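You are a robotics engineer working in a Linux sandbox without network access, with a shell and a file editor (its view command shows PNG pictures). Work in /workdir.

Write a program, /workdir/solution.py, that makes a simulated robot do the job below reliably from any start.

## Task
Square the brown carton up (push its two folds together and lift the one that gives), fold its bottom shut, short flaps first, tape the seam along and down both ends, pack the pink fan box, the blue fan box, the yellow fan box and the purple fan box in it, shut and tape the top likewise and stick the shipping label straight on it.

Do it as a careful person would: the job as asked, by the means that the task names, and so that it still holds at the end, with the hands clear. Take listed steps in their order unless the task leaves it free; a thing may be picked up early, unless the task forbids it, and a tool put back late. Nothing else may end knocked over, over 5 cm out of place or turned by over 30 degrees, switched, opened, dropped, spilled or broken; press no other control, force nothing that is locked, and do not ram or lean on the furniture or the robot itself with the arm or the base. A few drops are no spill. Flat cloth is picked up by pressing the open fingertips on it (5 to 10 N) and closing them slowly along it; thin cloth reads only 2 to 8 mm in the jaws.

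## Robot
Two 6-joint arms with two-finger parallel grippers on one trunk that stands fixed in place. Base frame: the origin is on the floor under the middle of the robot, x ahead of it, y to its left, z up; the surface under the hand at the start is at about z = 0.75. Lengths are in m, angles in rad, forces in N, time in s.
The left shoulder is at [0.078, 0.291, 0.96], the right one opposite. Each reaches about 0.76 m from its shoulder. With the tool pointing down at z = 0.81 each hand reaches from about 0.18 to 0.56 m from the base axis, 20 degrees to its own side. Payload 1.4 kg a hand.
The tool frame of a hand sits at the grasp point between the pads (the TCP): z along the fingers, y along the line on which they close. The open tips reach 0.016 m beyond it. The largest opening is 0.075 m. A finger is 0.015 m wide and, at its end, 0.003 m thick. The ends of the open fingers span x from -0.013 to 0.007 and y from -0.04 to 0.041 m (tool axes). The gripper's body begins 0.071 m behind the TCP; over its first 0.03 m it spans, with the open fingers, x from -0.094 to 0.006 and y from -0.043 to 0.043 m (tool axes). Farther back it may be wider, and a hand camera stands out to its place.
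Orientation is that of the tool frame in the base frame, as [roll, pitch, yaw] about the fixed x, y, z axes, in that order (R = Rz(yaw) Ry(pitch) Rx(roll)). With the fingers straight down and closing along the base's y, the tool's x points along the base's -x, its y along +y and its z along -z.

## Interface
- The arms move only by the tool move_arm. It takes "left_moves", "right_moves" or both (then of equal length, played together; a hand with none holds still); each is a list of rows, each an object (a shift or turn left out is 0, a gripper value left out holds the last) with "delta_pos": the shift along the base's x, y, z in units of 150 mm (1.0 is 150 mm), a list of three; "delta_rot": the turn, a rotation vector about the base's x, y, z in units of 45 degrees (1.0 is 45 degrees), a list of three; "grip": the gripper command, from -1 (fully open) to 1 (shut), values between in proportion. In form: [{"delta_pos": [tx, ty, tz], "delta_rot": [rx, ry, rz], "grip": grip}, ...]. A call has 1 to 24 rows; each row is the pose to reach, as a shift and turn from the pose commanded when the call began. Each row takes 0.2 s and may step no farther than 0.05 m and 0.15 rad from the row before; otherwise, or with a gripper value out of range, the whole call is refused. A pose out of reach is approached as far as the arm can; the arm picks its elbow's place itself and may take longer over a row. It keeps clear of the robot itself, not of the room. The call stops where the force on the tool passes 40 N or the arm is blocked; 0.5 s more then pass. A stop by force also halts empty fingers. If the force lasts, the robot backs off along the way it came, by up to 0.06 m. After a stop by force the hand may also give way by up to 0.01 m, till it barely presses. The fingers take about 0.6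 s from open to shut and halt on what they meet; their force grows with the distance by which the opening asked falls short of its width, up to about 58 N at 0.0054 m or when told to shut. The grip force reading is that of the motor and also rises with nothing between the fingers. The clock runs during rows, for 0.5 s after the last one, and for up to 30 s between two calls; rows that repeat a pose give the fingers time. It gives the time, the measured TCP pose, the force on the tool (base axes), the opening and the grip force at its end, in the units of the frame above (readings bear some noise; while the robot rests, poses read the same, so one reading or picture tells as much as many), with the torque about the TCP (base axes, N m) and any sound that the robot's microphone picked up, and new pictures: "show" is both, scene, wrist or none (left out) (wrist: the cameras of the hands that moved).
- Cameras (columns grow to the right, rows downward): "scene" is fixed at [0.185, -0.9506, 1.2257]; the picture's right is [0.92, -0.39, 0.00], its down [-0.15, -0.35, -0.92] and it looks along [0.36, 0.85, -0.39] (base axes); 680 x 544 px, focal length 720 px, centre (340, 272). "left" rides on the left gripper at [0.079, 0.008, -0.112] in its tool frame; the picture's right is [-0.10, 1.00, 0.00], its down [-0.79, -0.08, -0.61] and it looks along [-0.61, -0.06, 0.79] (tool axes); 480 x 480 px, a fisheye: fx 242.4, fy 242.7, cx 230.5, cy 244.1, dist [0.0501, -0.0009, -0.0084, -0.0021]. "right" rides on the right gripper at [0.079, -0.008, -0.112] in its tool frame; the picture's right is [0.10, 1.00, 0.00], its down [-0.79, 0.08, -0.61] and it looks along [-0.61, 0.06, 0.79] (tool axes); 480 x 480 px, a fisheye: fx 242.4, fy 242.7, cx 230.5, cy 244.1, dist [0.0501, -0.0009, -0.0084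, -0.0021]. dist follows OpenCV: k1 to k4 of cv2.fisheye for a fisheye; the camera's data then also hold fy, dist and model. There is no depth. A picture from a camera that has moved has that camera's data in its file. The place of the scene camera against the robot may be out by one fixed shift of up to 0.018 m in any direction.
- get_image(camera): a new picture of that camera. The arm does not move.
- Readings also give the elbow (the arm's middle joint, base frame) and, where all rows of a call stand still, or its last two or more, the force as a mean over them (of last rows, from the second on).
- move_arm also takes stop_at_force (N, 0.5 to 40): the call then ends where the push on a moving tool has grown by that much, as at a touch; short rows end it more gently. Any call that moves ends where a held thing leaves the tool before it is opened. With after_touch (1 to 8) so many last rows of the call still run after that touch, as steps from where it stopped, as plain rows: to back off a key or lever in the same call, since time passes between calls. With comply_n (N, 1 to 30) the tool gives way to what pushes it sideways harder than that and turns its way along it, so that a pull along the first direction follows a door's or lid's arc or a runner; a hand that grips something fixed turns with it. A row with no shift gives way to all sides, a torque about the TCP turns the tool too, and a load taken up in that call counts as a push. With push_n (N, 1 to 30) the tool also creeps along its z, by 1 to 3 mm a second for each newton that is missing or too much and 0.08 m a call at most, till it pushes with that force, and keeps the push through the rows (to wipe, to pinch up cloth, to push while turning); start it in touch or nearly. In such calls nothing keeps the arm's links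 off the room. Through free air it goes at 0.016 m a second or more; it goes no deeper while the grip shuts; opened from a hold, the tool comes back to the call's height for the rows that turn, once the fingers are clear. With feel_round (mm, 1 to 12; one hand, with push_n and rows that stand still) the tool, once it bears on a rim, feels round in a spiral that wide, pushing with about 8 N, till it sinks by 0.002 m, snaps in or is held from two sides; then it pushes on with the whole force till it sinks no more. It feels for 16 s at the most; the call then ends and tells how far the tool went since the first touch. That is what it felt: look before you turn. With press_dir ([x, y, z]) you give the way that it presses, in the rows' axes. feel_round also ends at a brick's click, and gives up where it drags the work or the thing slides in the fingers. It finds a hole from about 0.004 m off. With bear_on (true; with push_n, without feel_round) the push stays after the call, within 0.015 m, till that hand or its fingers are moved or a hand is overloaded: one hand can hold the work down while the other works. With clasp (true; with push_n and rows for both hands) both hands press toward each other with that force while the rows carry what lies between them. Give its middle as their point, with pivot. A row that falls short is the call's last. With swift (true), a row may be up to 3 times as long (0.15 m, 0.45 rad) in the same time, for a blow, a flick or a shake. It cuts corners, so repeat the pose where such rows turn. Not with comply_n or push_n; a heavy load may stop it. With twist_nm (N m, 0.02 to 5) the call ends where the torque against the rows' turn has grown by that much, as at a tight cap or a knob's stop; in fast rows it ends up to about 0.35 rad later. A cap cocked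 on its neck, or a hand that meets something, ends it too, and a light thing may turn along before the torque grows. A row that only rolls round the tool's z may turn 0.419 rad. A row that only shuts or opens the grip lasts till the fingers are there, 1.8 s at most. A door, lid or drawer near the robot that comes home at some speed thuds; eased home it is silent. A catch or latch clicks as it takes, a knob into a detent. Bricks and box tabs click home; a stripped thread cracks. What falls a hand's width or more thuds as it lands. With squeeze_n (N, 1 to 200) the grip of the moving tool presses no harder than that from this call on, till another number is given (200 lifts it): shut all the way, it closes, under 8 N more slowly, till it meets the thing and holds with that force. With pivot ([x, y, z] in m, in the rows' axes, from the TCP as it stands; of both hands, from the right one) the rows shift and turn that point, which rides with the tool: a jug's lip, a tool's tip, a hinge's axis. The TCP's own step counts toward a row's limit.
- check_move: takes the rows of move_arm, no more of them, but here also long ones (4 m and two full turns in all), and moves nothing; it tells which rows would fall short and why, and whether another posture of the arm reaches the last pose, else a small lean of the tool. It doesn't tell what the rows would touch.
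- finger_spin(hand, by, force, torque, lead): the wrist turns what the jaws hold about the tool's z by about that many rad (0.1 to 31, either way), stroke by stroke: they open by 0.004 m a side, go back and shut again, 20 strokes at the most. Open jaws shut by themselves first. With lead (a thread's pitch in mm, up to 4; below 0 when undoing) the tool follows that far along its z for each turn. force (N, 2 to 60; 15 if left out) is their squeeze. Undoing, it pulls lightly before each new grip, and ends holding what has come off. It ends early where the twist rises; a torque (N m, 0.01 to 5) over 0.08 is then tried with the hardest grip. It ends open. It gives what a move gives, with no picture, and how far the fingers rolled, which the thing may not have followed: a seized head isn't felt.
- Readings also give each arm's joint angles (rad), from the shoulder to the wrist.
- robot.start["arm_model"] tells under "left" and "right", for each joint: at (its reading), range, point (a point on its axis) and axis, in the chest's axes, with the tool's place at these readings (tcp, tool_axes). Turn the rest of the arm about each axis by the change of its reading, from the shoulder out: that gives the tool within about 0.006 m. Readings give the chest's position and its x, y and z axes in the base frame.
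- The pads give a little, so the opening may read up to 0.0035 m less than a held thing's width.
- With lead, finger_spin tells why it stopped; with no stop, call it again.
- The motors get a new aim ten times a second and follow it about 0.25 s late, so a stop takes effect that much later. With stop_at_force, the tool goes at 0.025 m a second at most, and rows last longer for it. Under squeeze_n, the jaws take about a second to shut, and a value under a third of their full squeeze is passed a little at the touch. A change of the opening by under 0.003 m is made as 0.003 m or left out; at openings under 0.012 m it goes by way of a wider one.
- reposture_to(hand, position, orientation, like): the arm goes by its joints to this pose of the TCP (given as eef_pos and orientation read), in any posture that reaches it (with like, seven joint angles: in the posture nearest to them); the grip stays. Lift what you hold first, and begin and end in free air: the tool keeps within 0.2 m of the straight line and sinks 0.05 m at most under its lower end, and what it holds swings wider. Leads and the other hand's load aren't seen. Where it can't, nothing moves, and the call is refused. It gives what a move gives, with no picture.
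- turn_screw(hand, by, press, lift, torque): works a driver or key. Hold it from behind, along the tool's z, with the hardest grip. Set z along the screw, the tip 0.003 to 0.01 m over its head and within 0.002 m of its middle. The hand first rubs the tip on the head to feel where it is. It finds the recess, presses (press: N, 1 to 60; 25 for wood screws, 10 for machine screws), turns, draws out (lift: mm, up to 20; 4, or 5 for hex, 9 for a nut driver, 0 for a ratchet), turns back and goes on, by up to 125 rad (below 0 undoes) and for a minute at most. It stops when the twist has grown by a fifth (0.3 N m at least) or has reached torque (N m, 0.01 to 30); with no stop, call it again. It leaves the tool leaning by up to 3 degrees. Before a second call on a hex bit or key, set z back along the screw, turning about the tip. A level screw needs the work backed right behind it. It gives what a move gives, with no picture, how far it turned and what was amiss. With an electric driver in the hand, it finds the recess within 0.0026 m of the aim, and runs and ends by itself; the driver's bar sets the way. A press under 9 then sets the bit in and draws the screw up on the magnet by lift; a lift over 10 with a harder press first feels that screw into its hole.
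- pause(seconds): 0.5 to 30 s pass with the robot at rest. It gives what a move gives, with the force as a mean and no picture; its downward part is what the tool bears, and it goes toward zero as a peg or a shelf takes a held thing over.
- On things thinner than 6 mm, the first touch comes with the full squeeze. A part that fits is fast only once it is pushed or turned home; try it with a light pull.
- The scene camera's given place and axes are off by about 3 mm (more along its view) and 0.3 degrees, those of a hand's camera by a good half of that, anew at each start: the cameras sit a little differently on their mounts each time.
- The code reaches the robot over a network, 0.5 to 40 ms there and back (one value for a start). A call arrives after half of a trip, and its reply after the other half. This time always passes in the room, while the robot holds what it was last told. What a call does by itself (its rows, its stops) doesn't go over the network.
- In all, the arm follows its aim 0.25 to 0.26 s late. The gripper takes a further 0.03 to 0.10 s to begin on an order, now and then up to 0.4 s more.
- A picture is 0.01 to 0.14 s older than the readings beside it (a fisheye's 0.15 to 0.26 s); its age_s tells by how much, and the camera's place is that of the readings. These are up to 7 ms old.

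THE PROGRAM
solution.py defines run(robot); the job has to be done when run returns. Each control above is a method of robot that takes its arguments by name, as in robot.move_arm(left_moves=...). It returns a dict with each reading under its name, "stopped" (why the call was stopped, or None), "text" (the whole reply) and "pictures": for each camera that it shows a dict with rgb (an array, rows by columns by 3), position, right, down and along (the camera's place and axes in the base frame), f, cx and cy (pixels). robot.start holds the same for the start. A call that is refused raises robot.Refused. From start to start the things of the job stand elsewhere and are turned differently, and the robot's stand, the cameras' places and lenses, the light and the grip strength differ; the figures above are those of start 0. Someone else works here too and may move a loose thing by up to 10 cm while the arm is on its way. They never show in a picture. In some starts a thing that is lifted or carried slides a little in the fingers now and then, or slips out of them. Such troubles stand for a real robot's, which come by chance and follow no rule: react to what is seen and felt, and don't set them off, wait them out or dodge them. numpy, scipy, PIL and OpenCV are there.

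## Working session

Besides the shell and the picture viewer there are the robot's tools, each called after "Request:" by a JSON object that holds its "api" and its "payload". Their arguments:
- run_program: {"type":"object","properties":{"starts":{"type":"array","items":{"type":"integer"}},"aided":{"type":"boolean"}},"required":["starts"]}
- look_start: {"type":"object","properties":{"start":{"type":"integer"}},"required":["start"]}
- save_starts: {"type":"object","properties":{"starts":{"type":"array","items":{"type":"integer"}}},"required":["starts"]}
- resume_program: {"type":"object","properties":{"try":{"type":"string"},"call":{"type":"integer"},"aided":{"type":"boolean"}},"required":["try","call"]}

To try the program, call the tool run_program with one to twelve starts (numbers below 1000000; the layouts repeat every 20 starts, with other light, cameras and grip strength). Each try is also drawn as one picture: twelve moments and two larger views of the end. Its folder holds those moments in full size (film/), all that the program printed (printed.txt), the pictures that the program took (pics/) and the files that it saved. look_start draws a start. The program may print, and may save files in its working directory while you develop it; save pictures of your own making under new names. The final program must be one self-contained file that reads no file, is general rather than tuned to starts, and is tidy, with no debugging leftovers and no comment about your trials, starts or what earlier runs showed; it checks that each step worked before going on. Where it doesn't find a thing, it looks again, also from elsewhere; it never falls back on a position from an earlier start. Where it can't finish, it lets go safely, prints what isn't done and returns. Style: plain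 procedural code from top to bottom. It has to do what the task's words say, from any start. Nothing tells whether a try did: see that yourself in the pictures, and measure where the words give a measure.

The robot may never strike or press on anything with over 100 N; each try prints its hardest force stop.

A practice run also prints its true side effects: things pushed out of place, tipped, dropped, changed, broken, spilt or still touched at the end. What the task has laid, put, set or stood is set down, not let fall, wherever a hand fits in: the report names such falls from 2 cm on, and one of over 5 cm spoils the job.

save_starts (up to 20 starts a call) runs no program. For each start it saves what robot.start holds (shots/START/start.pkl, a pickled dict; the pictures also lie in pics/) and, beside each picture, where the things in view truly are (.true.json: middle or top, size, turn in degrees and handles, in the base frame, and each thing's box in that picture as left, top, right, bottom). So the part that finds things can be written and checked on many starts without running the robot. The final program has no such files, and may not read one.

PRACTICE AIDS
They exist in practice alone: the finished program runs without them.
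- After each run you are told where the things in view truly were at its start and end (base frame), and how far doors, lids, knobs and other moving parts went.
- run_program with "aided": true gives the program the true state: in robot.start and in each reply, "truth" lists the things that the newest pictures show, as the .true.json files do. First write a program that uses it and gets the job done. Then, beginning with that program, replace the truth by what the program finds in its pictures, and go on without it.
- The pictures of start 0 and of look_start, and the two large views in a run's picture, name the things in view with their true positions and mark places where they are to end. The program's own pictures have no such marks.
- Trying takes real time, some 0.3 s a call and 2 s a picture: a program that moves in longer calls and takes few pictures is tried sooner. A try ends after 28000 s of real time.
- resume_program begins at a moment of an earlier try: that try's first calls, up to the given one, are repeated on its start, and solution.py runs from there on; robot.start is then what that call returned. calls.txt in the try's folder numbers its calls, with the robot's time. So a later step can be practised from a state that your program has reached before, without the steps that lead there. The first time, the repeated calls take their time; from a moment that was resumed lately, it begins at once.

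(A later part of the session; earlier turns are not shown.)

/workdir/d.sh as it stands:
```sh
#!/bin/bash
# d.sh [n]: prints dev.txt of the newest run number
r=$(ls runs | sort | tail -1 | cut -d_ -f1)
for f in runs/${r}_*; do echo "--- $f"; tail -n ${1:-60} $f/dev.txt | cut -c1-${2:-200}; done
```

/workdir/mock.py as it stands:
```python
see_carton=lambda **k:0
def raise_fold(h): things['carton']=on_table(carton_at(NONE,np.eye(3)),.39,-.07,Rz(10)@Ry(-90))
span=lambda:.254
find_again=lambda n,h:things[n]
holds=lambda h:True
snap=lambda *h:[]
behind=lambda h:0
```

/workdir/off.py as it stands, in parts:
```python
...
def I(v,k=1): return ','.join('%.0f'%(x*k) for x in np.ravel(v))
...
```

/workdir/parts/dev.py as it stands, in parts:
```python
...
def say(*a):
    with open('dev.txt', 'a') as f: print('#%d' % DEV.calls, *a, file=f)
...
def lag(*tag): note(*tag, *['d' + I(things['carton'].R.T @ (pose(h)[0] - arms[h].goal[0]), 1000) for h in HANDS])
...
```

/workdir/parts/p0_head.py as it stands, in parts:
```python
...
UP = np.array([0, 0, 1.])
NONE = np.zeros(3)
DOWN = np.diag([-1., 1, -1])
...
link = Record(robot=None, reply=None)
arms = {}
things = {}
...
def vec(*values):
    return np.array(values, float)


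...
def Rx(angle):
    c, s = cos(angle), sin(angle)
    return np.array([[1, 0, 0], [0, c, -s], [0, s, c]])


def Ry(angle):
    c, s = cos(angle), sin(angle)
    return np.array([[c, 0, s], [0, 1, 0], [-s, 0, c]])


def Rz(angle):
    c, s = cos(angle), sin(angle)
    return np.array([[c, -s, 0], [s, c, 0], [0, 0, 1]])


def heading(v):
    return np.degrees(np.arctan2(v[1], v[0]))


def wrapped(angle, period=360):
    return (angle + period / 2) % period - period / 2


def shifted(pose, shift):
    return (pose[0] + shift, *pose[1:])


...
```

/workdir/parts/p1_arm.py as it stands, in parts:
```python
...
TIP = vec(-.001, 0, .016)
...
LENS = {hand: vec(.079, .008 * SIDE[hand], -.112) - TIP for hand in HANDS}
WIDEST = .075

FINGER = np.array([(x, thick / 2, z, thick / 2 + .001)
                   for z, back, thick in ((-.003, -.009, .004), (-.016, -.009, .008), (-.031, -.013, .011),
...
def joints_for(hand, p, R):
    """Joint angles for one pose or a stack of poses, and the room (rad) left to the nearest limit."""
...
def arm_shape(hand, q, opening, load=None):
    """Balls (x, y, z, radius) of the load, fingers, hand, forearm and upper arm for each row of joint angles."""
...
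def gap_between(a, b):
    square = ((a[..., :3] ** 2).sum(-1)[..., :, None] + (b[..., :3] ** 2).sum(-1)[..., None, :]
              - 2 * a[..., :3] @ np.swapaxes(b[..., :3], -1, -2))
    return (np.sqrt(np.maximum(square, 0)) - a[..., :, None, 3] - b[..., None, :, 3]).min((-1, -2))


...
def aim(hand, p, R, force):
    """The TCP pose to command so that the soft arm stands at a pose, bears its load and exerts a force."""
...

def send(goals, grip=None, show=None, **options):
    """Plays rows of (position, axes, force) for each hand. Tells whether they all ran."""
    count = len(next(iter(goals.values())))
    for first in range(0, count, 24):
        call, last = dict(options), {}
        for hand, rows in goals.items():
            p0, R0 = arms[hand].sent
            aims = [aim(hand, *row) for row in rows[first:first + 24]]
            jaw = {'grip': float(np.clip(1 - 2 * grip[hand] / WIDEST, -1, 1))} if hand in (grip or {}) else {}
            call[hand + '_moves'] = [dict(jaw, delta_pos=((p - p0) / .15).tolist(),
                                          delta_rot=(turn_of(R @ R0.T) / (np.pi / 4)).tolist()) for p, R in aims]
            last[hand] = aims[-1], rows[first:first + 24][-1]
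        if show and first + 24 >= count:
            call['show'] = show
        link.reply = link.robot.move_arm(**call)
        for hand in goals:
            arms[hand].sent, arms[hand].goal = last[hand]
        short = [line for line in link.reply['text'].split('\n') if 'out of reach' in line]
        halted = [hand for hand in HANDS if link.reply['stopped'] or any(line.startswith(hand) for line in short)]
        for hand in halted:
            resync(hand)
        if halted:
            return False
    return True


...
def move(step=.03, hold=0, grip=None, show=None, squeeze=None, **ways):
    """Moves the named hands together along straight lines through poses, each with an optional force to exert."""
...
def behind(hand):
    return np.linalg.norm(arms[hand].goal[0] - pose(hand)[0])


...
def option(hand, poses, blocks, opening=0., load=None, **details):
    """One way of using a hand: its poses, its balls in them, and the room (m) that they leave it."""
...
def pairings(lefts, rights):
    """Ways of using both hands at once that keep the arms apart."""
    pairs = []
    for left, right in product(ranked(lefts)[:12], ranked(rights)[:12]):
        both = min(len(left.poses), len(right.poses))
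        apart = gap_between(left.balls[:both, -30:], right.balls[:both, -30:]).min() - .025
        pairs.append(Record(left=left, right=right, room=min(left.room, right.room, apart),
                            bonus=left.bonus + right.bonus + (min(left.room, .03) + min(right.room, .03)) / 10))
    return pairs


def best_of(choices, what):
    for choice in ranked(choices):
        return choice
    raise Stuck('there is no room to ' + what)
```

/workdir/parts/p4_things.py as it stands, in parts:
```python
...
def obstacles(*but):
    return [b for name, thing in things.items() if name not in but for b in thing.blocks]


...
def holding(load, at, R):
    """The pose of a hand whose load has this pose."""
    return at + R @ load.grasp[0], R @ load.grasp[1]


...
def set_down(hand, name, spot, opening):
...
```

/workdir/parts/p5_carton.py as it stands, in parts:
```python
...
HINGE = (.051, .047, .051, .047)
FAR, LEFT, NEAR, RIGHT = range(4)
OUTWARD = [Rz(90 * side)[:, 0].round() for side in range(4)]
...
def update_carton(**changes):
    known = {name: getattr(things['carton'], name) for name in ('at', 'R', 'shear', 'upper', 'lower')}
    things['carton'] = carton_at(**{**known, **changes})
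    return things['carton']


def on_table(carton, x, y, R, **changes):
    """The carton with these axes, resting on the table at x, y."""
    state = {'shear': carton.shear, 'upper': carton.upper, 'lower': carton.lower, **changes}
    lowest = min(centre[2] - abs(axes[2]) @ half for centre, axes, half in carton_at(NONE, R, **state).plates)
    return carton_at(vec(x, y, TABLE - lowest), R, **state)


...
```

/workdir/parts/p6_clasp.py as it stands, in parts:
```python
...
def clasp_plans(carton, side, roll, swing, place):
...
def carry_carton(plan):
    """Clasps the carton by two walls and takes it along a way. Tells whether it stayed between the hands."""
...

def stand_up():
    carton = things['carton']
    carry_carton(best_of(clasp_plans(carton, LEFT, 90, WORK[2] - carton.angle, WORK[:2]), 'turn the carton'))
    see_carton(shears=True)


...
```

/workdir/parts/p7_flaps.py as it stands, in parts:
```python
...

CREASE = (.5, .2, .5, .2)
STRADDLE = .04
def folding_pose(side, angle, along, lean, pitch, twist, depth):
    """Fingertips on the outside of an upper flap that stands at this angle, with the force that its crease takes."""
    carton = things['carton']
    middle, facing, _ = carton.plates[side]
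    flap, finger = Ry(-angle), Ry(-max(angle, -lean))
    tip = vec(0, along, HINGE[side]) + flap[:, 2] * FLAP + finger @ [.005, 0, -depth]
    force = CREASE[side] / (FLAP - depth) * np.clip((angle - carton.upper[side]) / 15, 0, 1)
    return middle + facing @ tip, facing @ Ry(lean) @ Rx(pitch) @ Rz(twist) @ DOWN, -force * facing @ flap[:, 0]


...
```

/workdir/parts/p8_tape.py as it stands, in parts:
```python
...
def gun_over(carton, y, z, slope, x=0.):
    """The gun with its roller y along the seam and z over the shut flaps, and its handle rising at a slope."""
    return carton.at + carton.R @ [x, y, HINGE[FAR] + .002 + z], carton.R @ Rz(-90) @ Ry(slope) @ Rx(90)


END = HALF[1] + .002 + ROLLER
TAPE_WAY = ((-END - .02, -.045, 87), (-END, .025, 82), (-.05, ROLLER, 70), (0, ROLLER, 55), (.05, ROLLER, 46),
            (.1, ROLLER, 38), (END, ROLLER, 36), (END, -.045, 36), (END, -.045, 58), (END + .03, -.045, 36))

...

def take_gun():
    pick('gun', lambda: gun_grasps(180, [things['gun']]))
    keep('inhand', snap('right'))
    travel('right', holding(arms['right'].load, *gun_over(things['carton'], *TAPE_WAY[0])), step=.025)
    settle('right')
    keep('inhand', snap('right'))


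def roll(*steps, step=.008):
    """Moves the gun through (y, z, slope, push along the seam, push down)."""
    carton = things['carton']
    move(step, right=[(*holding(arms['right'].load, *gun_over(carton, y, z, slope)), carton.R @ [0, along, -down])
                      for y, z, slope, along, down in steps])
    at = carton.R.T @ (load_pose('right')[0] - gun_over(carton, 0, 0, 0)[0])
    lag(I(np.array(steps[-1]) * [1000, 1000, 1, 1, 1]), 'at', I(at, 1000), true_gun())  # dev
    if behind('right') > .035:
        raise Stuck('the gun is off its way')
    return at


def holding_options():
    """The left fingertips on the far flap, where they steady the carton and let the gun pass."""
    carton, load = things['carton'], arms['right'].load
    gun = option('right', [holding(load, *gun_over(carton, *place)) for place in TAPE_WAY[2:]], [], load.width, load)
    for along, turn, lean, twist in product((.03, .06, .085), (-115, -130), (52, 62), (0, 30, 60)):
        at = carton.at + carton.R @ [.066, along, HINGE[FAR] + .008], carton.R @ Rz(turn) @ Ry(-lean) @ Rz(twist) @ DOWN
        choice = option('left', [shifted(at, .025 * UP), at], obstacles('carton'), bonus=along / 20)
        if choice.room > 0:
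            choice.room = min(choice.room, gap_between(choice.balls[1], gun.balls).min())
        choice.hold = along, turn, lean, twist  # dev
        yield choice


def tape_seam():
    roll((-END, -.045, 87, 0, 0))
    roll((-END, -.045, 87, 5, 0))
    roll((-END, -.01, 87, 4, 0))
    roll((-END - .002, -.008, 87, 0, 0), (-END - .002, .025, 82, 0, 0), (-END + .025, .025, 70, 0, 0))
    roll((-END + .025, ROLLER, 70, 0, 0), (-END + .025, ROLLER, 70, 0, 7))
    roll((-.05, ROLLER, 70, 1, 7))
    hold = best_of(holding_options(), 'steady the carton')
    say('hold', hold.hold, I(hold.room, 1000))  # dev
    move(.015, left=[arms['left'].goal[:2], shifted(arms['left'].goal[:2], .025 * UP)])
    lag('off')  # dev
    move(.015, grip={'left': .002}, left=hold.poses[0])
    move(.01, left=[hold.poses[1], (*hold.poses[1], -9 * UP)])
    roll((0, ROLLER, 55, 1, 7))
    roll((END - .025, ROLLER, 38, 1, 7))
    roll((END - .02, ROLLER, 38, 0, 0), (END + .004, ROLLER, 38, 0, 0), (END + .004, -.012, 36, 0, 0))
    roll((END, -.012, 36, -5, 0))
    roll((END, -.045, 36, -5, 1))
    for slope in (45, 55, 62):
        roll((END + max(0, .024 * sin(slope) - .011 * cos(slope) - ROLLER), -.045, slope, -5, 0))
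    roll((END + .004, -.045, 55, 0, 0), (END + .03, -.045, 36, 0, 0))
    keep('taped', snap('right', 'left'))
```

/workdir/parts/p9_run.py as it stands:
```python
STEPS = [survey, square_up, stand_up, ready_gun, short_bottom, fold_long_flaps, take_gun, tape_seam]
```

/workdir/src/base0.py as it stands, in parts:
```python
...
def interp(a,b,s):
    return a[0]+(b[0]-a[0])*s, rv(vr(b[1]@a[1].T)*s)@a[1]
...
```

```bash
cd /workdir && python3 - <<'E'
p='parts/p1_arm.py'; s=open(p).read()
s=s.replace(".min() - .025\n        pairs",".min() - APART\n        pairs").replace("WIDEST = .075\n","WIDEST = .075\nAPART = .035\n")
s=s.replace("def send(",'''def commanded_shape(hand, p, R, force=NONE):
    """The arm as it would stand if nothing held it back; the robot keeps these shapes of its arms apart."""
    tcp, R = aim(hand, p, R, force)
    return arm_shape(hand, joints_for(hand, tcp + R @ TIP, R)[0], .02)[0]


def send(''')
open(p,'w').write(s)
p='parts/p8_tape.py'; s=open(p).read()
i=s.index("def holding_options"); j=s.index("def tape_seam")
s=s[:i]+'''def holding_options():
    """The left fingertips on the far flap, where they steady the carton and let the gun pass."""
    carton, load = things['carton'], arms['right'].load
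    gun = option('right', [holding(load, *gun_over(carton, *place)) for place in TAPE_WAY[2:]], [], load.width, load)
    passing = np.array([commanded_shape('right', *at) for at in gun.poses])
    for along, turn, lean, twist in product(np.arange(-.055, .1, .035), (-115, -130, -145), (52, 64), (0, 30, 60)):
        at = carton.at + carton.R @ [.066, along, HINGE[FAR] + .008], carton.R @ Rz(turn) @ Ry(-lean) @ Rz(twist) @ DOWN
        choice = option('left', [shifted(at, .025 * UP), at, (*at, -8 * UP)], obstacles('carton'))
        if choice.room > 0:
            choice.room = min(choice.room, gap_between(choice.balls[1], gun.balls).min(),
                              gap_between(commanded_shape('left', *choice.poses[2]), passing).min() - APART)
        choice.hold = I(along, 1000), turn, lean, twist  # dev
        yield choice


'''+s[j:]
s=s.replace("left=[hold.poses[1], (*hold.poses[1], -9 * UP)]","left=hold.poses[1:]").replace(", (END + .03, -.045, 36))",", (END + .015, -.045, 36))").replace("(END + .03, -.045, 36, 0, 0)","(END + .015, -.045, 36, 0, 0)")
s=s.replace("    if behind('right') > .035:","    if not moved or behind('right') > .035:").replace("    move(step, right=[(*holding(arms","    moved = move(step, right=[(*holding(arms").replace("                      for y, z, slope, along, down in steps","                              for y, z, slope, along, down in steps")
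open(p,'w').write(s)
E
cat > t10.py <<'E'
from off import *
load('045_start7',7)
for n in list(things):
    if n!='carton': things.pop(n)
c0=things['carton']; L=arms['right'].load
for name,st in (('bottom',dict(upper=[90]*4,lower=[0]*4)),('top',dict(upper=[90]*4,lower=[90]*4))):
  for x,y in product((.36,.40,.44),(-.1,-.15,-.2)):
    print(name,x,y,end=': ')
    for yaw in (26,32,38,44):
        carton=things['carton']=on_table(c0,x,y,Rz(yaw),shear=90,**st)
        gun = option('right', [holding(L, *gun_over(carton, *place)) for place in TAPE_WAY], [], L.width, L)
        h=max(holding_options(),key=lambda c:c.room).room if gun.room>0 else -.099
        print('y%d G%s H%s'%(yaw,I(gun.room,1000),I(h,1000)),end=' | ')
    print()
E
python3 t10.py
```

```text
bottom 0.36 -0.1: y26 G31 H-2 | y32 G16 H5 | y38 G-3 H-99 | y44 G-16 H-99 | 
bottom 0.36 -0.15: y26 G31 H16 | y32 G15 H33 | y38 G-3 H-99 | y44 G-25 H-99 | 
bottom 0.36 -0.2: y26 G32 H30 | y32 G16 H36 | y38 G-6 H-99 | y44 G-25 H-99 | 
bottom 0.4 -0.1: y26 G41 H-2 | y32 G46 H3 | y38 G30 H23 | y44 G16 H37 | 
bottom 0.4 -0.15: y26 G42 H5 | y32 G47 H23 | y38 G30 H36 | y44 G18 H38 | 
bottom 0.4 -0.2: y26 G45 H15 | y32 G47 H35 | y38 G36 H37 | y44 G18 H37 | 
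bottom 0.44 -0.1: y26 G51 H-8 | y32 G58 H-2 | y38 G59 H15 | y44 G48 H35 | 
bottom 0.44 -0.15: y26 G54 H-6 | y32 G61 H14 | y38 G61 H35 | y44 G53 H37 | 
bottom 0.44 -0.2: y26 G58 H8 | y32 G64 H29 | y38 G69 H35 | y44 G55 H37 | 
top 0.36 -0.1: y26 G24 H-1 | y32 G16 H6 | y38 G-3 H-99 | y44 G-16 H-99 | 
top 0.36 -0.15: y26 G24 H17 | y32 G15 H35 | y38 G-3 H-99 | y44 G-25 H-99 | 
top 0.36 -0.2: y26 G24 H34 | y32 G16 H37 | y38 G-6 H-99 | y44 G-25 H-99 | 
top 0.4 -0.1: y26 G24 H-1 | y32 G24 H5 | y38 G24 H25 | y44 G16 H37 | 
top 0.4 -0.15: y26 G24 H13 | y32 G24 H28 | y38 G24 H37 | y44 G18 H38 | 
top 0.4 -0.2: y26 G24 H24 | y32 G24 H36 | y38 G24 H37 | y44 G18 H38 | 
top 0.44 -0.1: y26 G45 H-6 | y32 G35 H4 | y38 G29 H20 | y44 G25 H36 | 
top 0.44 -0.15: y26 G45 H4 | y32 G35 H19 | y38 G29 H35 | y44 G25 H37 | 
top 0.44 -0.2: y26 G45 H14 | y32 G35 H35 | y38 G29 H37 | y44 G25 H37 | 
```

```bash
cd /workdir && python3 - <<'E'
p='parts/p6_clasp.py'; s=open(p).read()
i=s.index("def stand_up")
s=s[:i]+'''def turn_carton(side, roll, yaws):
    """Rolls the carton about a wall's normal onto the work place, with the first of these yaws that leaves the arms room."""
    carton, plans = things['carton'], []
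    for yaw, shift in product(yaws, (0, .04)):
        swing = wrapped(yaw + 90 * side - heading(carton.R @ OUTWARD[side]))
        plans += clasp_plans(carton, side, roll, swing, WORK[:2] + [0, shift])
        if any(plan.room > .015 for plan in plans):
            break
    say('turn', yaw, shift)  # dev
    carry_carton(best_of(plans, 'turn the carton'))
    carton = things['carton']
    if carton.R[2, 2] < -.9:
        update_carton(R=carton.R @ Rx(180), shear=180 - carton.shear, upper=carton.lower, lower=carton.upper)
    see_carton(shears=True)


def stand_up():
    turn_carton(LEFT, 90, (WORK[2], 20, 0))
    to_work()


def to_work():
    for _ in range(3):
        carton = things['carton']
        if np.linalg.norm(carton.at[:2] - WORK[:2]) < .018 and abs(carton.angle - WORK[2]) < 4:
            return
        turn_carton(*((FAR, 0, (WORK[2], 45)) if carton.angle > 50 else (LEFT, 0, (WORK[2],))))


def flip():
    see_carton()
    turn_carton(FAR, 90, (70, 60, 80, 90))
    turn_carton(FAR, 90, (WORK[2], 45, 60, 75))
    to_work()


WORK = vec(.40, -.16, 34)
'''
open(p,'w').write(s)
p='parts/p8_tape.py'; s=open(p).read()
s=s.replace("def take_gun():\n","def take_gun():\n    link.parked = things['gun']\n")
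s+='''

def lay_gun_down():
    move(.015, left=[arms['left'].goal[:2], shifted(arms['left'].goal[:2], .03 * UP)])
    move(.015, right=holding(arms['right'].load, *gun_over(things['carton'], END + .015, .03, 45, -.06)))
    lag('free')  # dev
    set_down('right', 'gun', link.parked, .05)
'''
open(p,'w').write(s)
p='parts/p7_flaps.py'; s=open(p).read()
s=s.replace("CREASE = (.5, .2, .5, .2)","CREASE = (.36, .23, .36, .23)").replace("np.clip((angle - carton.upper[side]) / 15, 0, 1)","np.interp(angle - carton.upper[side], [0, 15, 45], [0, 1.3, 1])")
open(p,'w').write(s)
E
echo "STEPS = [survey, square_up, stand_up, ready_gun, short_bottom, fold_long_flaps, take_gun, tape_seam, lay_gun_down, flip]" > parts/p9_run.py
sed -i 's/^span=lambda:.254/carry0=carry_carton\ndef carry_carton(p):\n    global span; span=lambda:np.linalg.norm(p.left.poses[1][0]-p.right.poses[1][0]); return carry0(p)/' mock.py
./mk.py 9 040_start7 2; time python3 dry.py "$(cat mock.py)" | grep  "FAIL\|END\|hold\|turn\|clasp\|fold \|spot"
```

```text
resume 040_start7 call 74
#74 turn 34.0 0
#74 clasp 31 ((240, 20, 0), '35,0,0') ((60, -55, -90), '35,0,0') 0.075
#83 spot 421,-553,40 31
#96 fold left (0.04, (20, 5), (-25, 0), -90) 9
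#98 fold right (-0.04, (10, 5), (25, 0), 90) 9
#111 fold left (0.05, (25, 12), (-45, -40), -90) 45
#112 fold right (0.025, (35, 35), (-15, -15), 150) 30
#137 hold ('85', -130, 64, 0) 34
#158 turn 70 0
#158 clasp 18 ((270, -45, 0), '0,0,0') ((0, -55, -90), '0,0,0') 0.075
#166 turn 45 0
#166 clasp 27 ((-60, -55, 45), '0,35,0') ((300, 32, 0), '0,35,0') 0.002
#174 turn 34.0 0.04
#174 clasp 14 ((150, 32, 0), '35,0,0') ((60, -55, -45), '35,0,0') 0.075
#186 turn 34.0 0
#186 clasp 29 ((210, 32, 0), '0,0,0') ((30, -55, -90), '0,0,0') 0.075
#194 END t=426
real	0m21.253s
user	0m21.287s
sys	0m0.160s
```

Request:
{"api": "resume_program", "payload": {"try": "040_start7", "call": 74, "aided": true}}

```text
start 7: the program ran to its end; ended at 290 s after 68 calls; force stops 0; side effects: ec carton back bottom is still touched; ec carton front bottom is still touched; picture: runs/046_start7/film.png
truly, at the start (base frame, m): brown carton middle [0.376, -0.057, 0.752], turned -81.0 degrees; pink fan box middle [0.393, 0.149, 0.77], turned 171.0 degrees; brown carton inside top [0.332, -0.064, 0.838], turned -81.0 degrees; blue fan box middle [0.352, 0.269, 0.77], turned 172.0 degrees; yellow fan box middle [0.578, 0.168, 0.77], turned -1.0 degrees; purple fan box middle [0.614, -0.007, 0.77], turned -91.0 degrees; shipping label middle [0.702, -0.299, 0.825], turned -86.0 degrees; brown carton front bottom flap middle [0.283, -0.071, 0.752], turned to 0.0 degrees (shut 90.0, open 0.0); brown carton left bottom flap middle [0.281, -0.036, 0.759], turned to 0.0 degrees (shut 90.0, open 0.0); brown carton left wall middle [0.37, -0.022, 0.759], turned to 2.0 degrees (shut 90.0, open 0.0); brown carton back bottom flap middle [0.309, -0.239, 0.762], turned to 0.0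 degrees (shut 90.0, open 0.0); brown carton back wall middle [0.402, -0.225, 0.762], turned to 178.0 degrees (shut 90.0, open 0.0); brown carton left top flap middle [0.459, -0.009, 0.759], turned to 0.0 degrees (shut 90.0, open 0.0); brown carton front top flap middle [0.468, -0.043, 0.752], turned to 0.0 degrees (shut 90.0, open 0.0); brown carton right bottom flap middle [0.318, -0.273, 0.755], turned to -0.0 degrees (shut 90.0, open 0.0); brown carton right wall middle [0.407, -0.26, 0.755], turned to 2.0 degrees (shut 90.0, open 0.0)
truly, at the end (base frame, m): brown carton middle [0.329, -0.236, 0.886], turned -45.0 degrees; pink fan box middle [0.393, 0.151, 0.77], turned 173.0 degrees; brown carton inside top [0.39, -0.174, 0.931], turned -45.0 degrees; blue fan box middle [0.352, 0.269, 0.77], turned 172.0 degrees; yellow fan box middle [0.578, 0.168, 0.77], turned -1.0 degrees; purple fan box middle [0.614, -0.007, 0.77], turned -91.0 degrees; shipping label middle [0.702, -0.299, 0.825], turned -86.0 degrees; brown carton front bottom flap middle [0.358, -0.206, 0.946], turned to 77.4 degrees (shut 90.0, open 0.0); brown carton back bottom flap middle [0.442, -0.13, 0.976], turned to 25.3 degrees (shut 90.0, open 0.0); brown carton right bottom flap middle [0.449, -0.231, 0.931], turned to 93.0 degrees (shut 90.0, open 0.0); brown carton back wall middle [0.455, -0.117, 0.886], turned to 92.3 degrees (shut 90.0, open 0.0); brown carton left bottom flap middle [0.335, -0.122, 0.93], turned to 93.7 degrees (shut 90.0, open 0.0); brown carton right wall middle [0.479, -0.262, 0.886], turned to 87.7 degrees (shut 90.0, open 0.0); brown carton left wall middle [0.305, -0.091, 0.886], turned to 87.7 degrees (shut 90.0, open 0.0); brown carton front top flap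 middle [0.332, -0.233, 0.793], turned to 5.7 degrees (shut 90.0, open 0.0); brown carton back top flap middle [0.457, -0.115, 0.793], turned to -3.8 degrees (shut 90.0, open 0.0)
truly, parts that move: brown carton front bottom flap turns from 90 (shut) to 0 (open) degrees: 0 at the start, 0 to 77.4 on the way, 77.4 at the end; brown carton left bottom flap turns from 90 (shut) to 0 (open) degrees: 0 at the start, 0 to 154.7 on the way, 93.7 at the end; brown carton left wall turns from 90 (shut) to 0 (open) degrees: 2 at the start, 2 to 92 on the way, 87.7 at the end; brown carton back bottom flap turns from 90 (shut) to 0 (open) degrees: 0 at the start, -4.2 to 31.4 on the way, 25.3 at the end; brown carton back wall turns from 90 (shut) to 0 (open) degrees: 178 at the start, 88 to 178 on the way, 92.3 at the end; brown carton left top flap turns from 90 (shut) to 0 (open) degrees: 0 at the start, 0 to 1.2 on the way, 1.2 at the end; brown carton front top flap turns from 90 (shut) to 0 (open) degrees: 0 at the start, -0.9 to 5.7 on the way, 5.7 at the end; brown carton right bottom flap turns from 90 (shut) to 0 (open) degrees: -0 at the start, -0 to 153 on the way, 93 at the end
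```

```bash
cd /workdir
./d.sh 200 | grep -v "\] [05]\|^#[0-9]* [2-7] d" | cut -c1-170 | tail -62
```

```text
--- runs/046_start7
#74 == 2 stand_up t=169
#74 turn 34.0 0
#74 clasp 31 ((240, 20, 0), '35,0,0') ((60, -55, -90), '35,0,0') 0.075
#90 seen 394,-158,887 y35 s96 0,0,0,0 0.98 C 396,-160,886 y33/0 up180  lw89 F -0,0,-0 0,-0,-1
#90 == 3 ready_gun t=204
#90 spot 421,-553,40 31
#94 again gun 1 0.90 -7,-1,1
#97 pick gun -0,-1,-1 0,-0,1 46
#98 jaws 22 -2,0,-3
#104 down gun 0,0,9 0,-0,-3
#107 == 4 short_bottom t=230
#107 fold left (0.02, (20, 5), (-8, 0), -90) 6
#108 fold right (-0.02, (10, 5), (25, -8), 115) 3
#120 8 d-3,-3,-6 d1,3,6 C 400,-162,886 y32/0 up180  bb-4 lb155 lw90 rb136 F 3,-5,3 -5,2,2
#124 end d3,3,-3 d-3,-1,0 C 400,-159,886 y31/0 up180  lb154 lw90 rb152 F 2,-2,-1 -5,2,4
#125 dwelt d1,3,-2 d-1,-2,-0 C 400,-159,886 y31/0 up180  lb154 lw90 rb153 F 2,-4,-1 -2,3,4
#126 out d1,-5,-3 d0,-2,1 C 401,-160,886 y31/0 up180  lb94 lw90 rb93 F 2,-2,2 -2,0,-1
#130 seen 401,-161,887 y30 s91 -1,90,1,90 0.97 C 401,-160,886 y31/0 up180  lb94 lw90 rb93 F 0,0,-0 -0,0,0
#130 == 5 fold_long_flaps t=273
#130 fold left (0.02, (25, 12), (-55, -40), -90) 64
#131 fold right (0.025, (35, 35), (-15, -15), 150) 33
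#142 FAIL Stuck a flap does not give fold_long_flaps:1439 fold:1393
```

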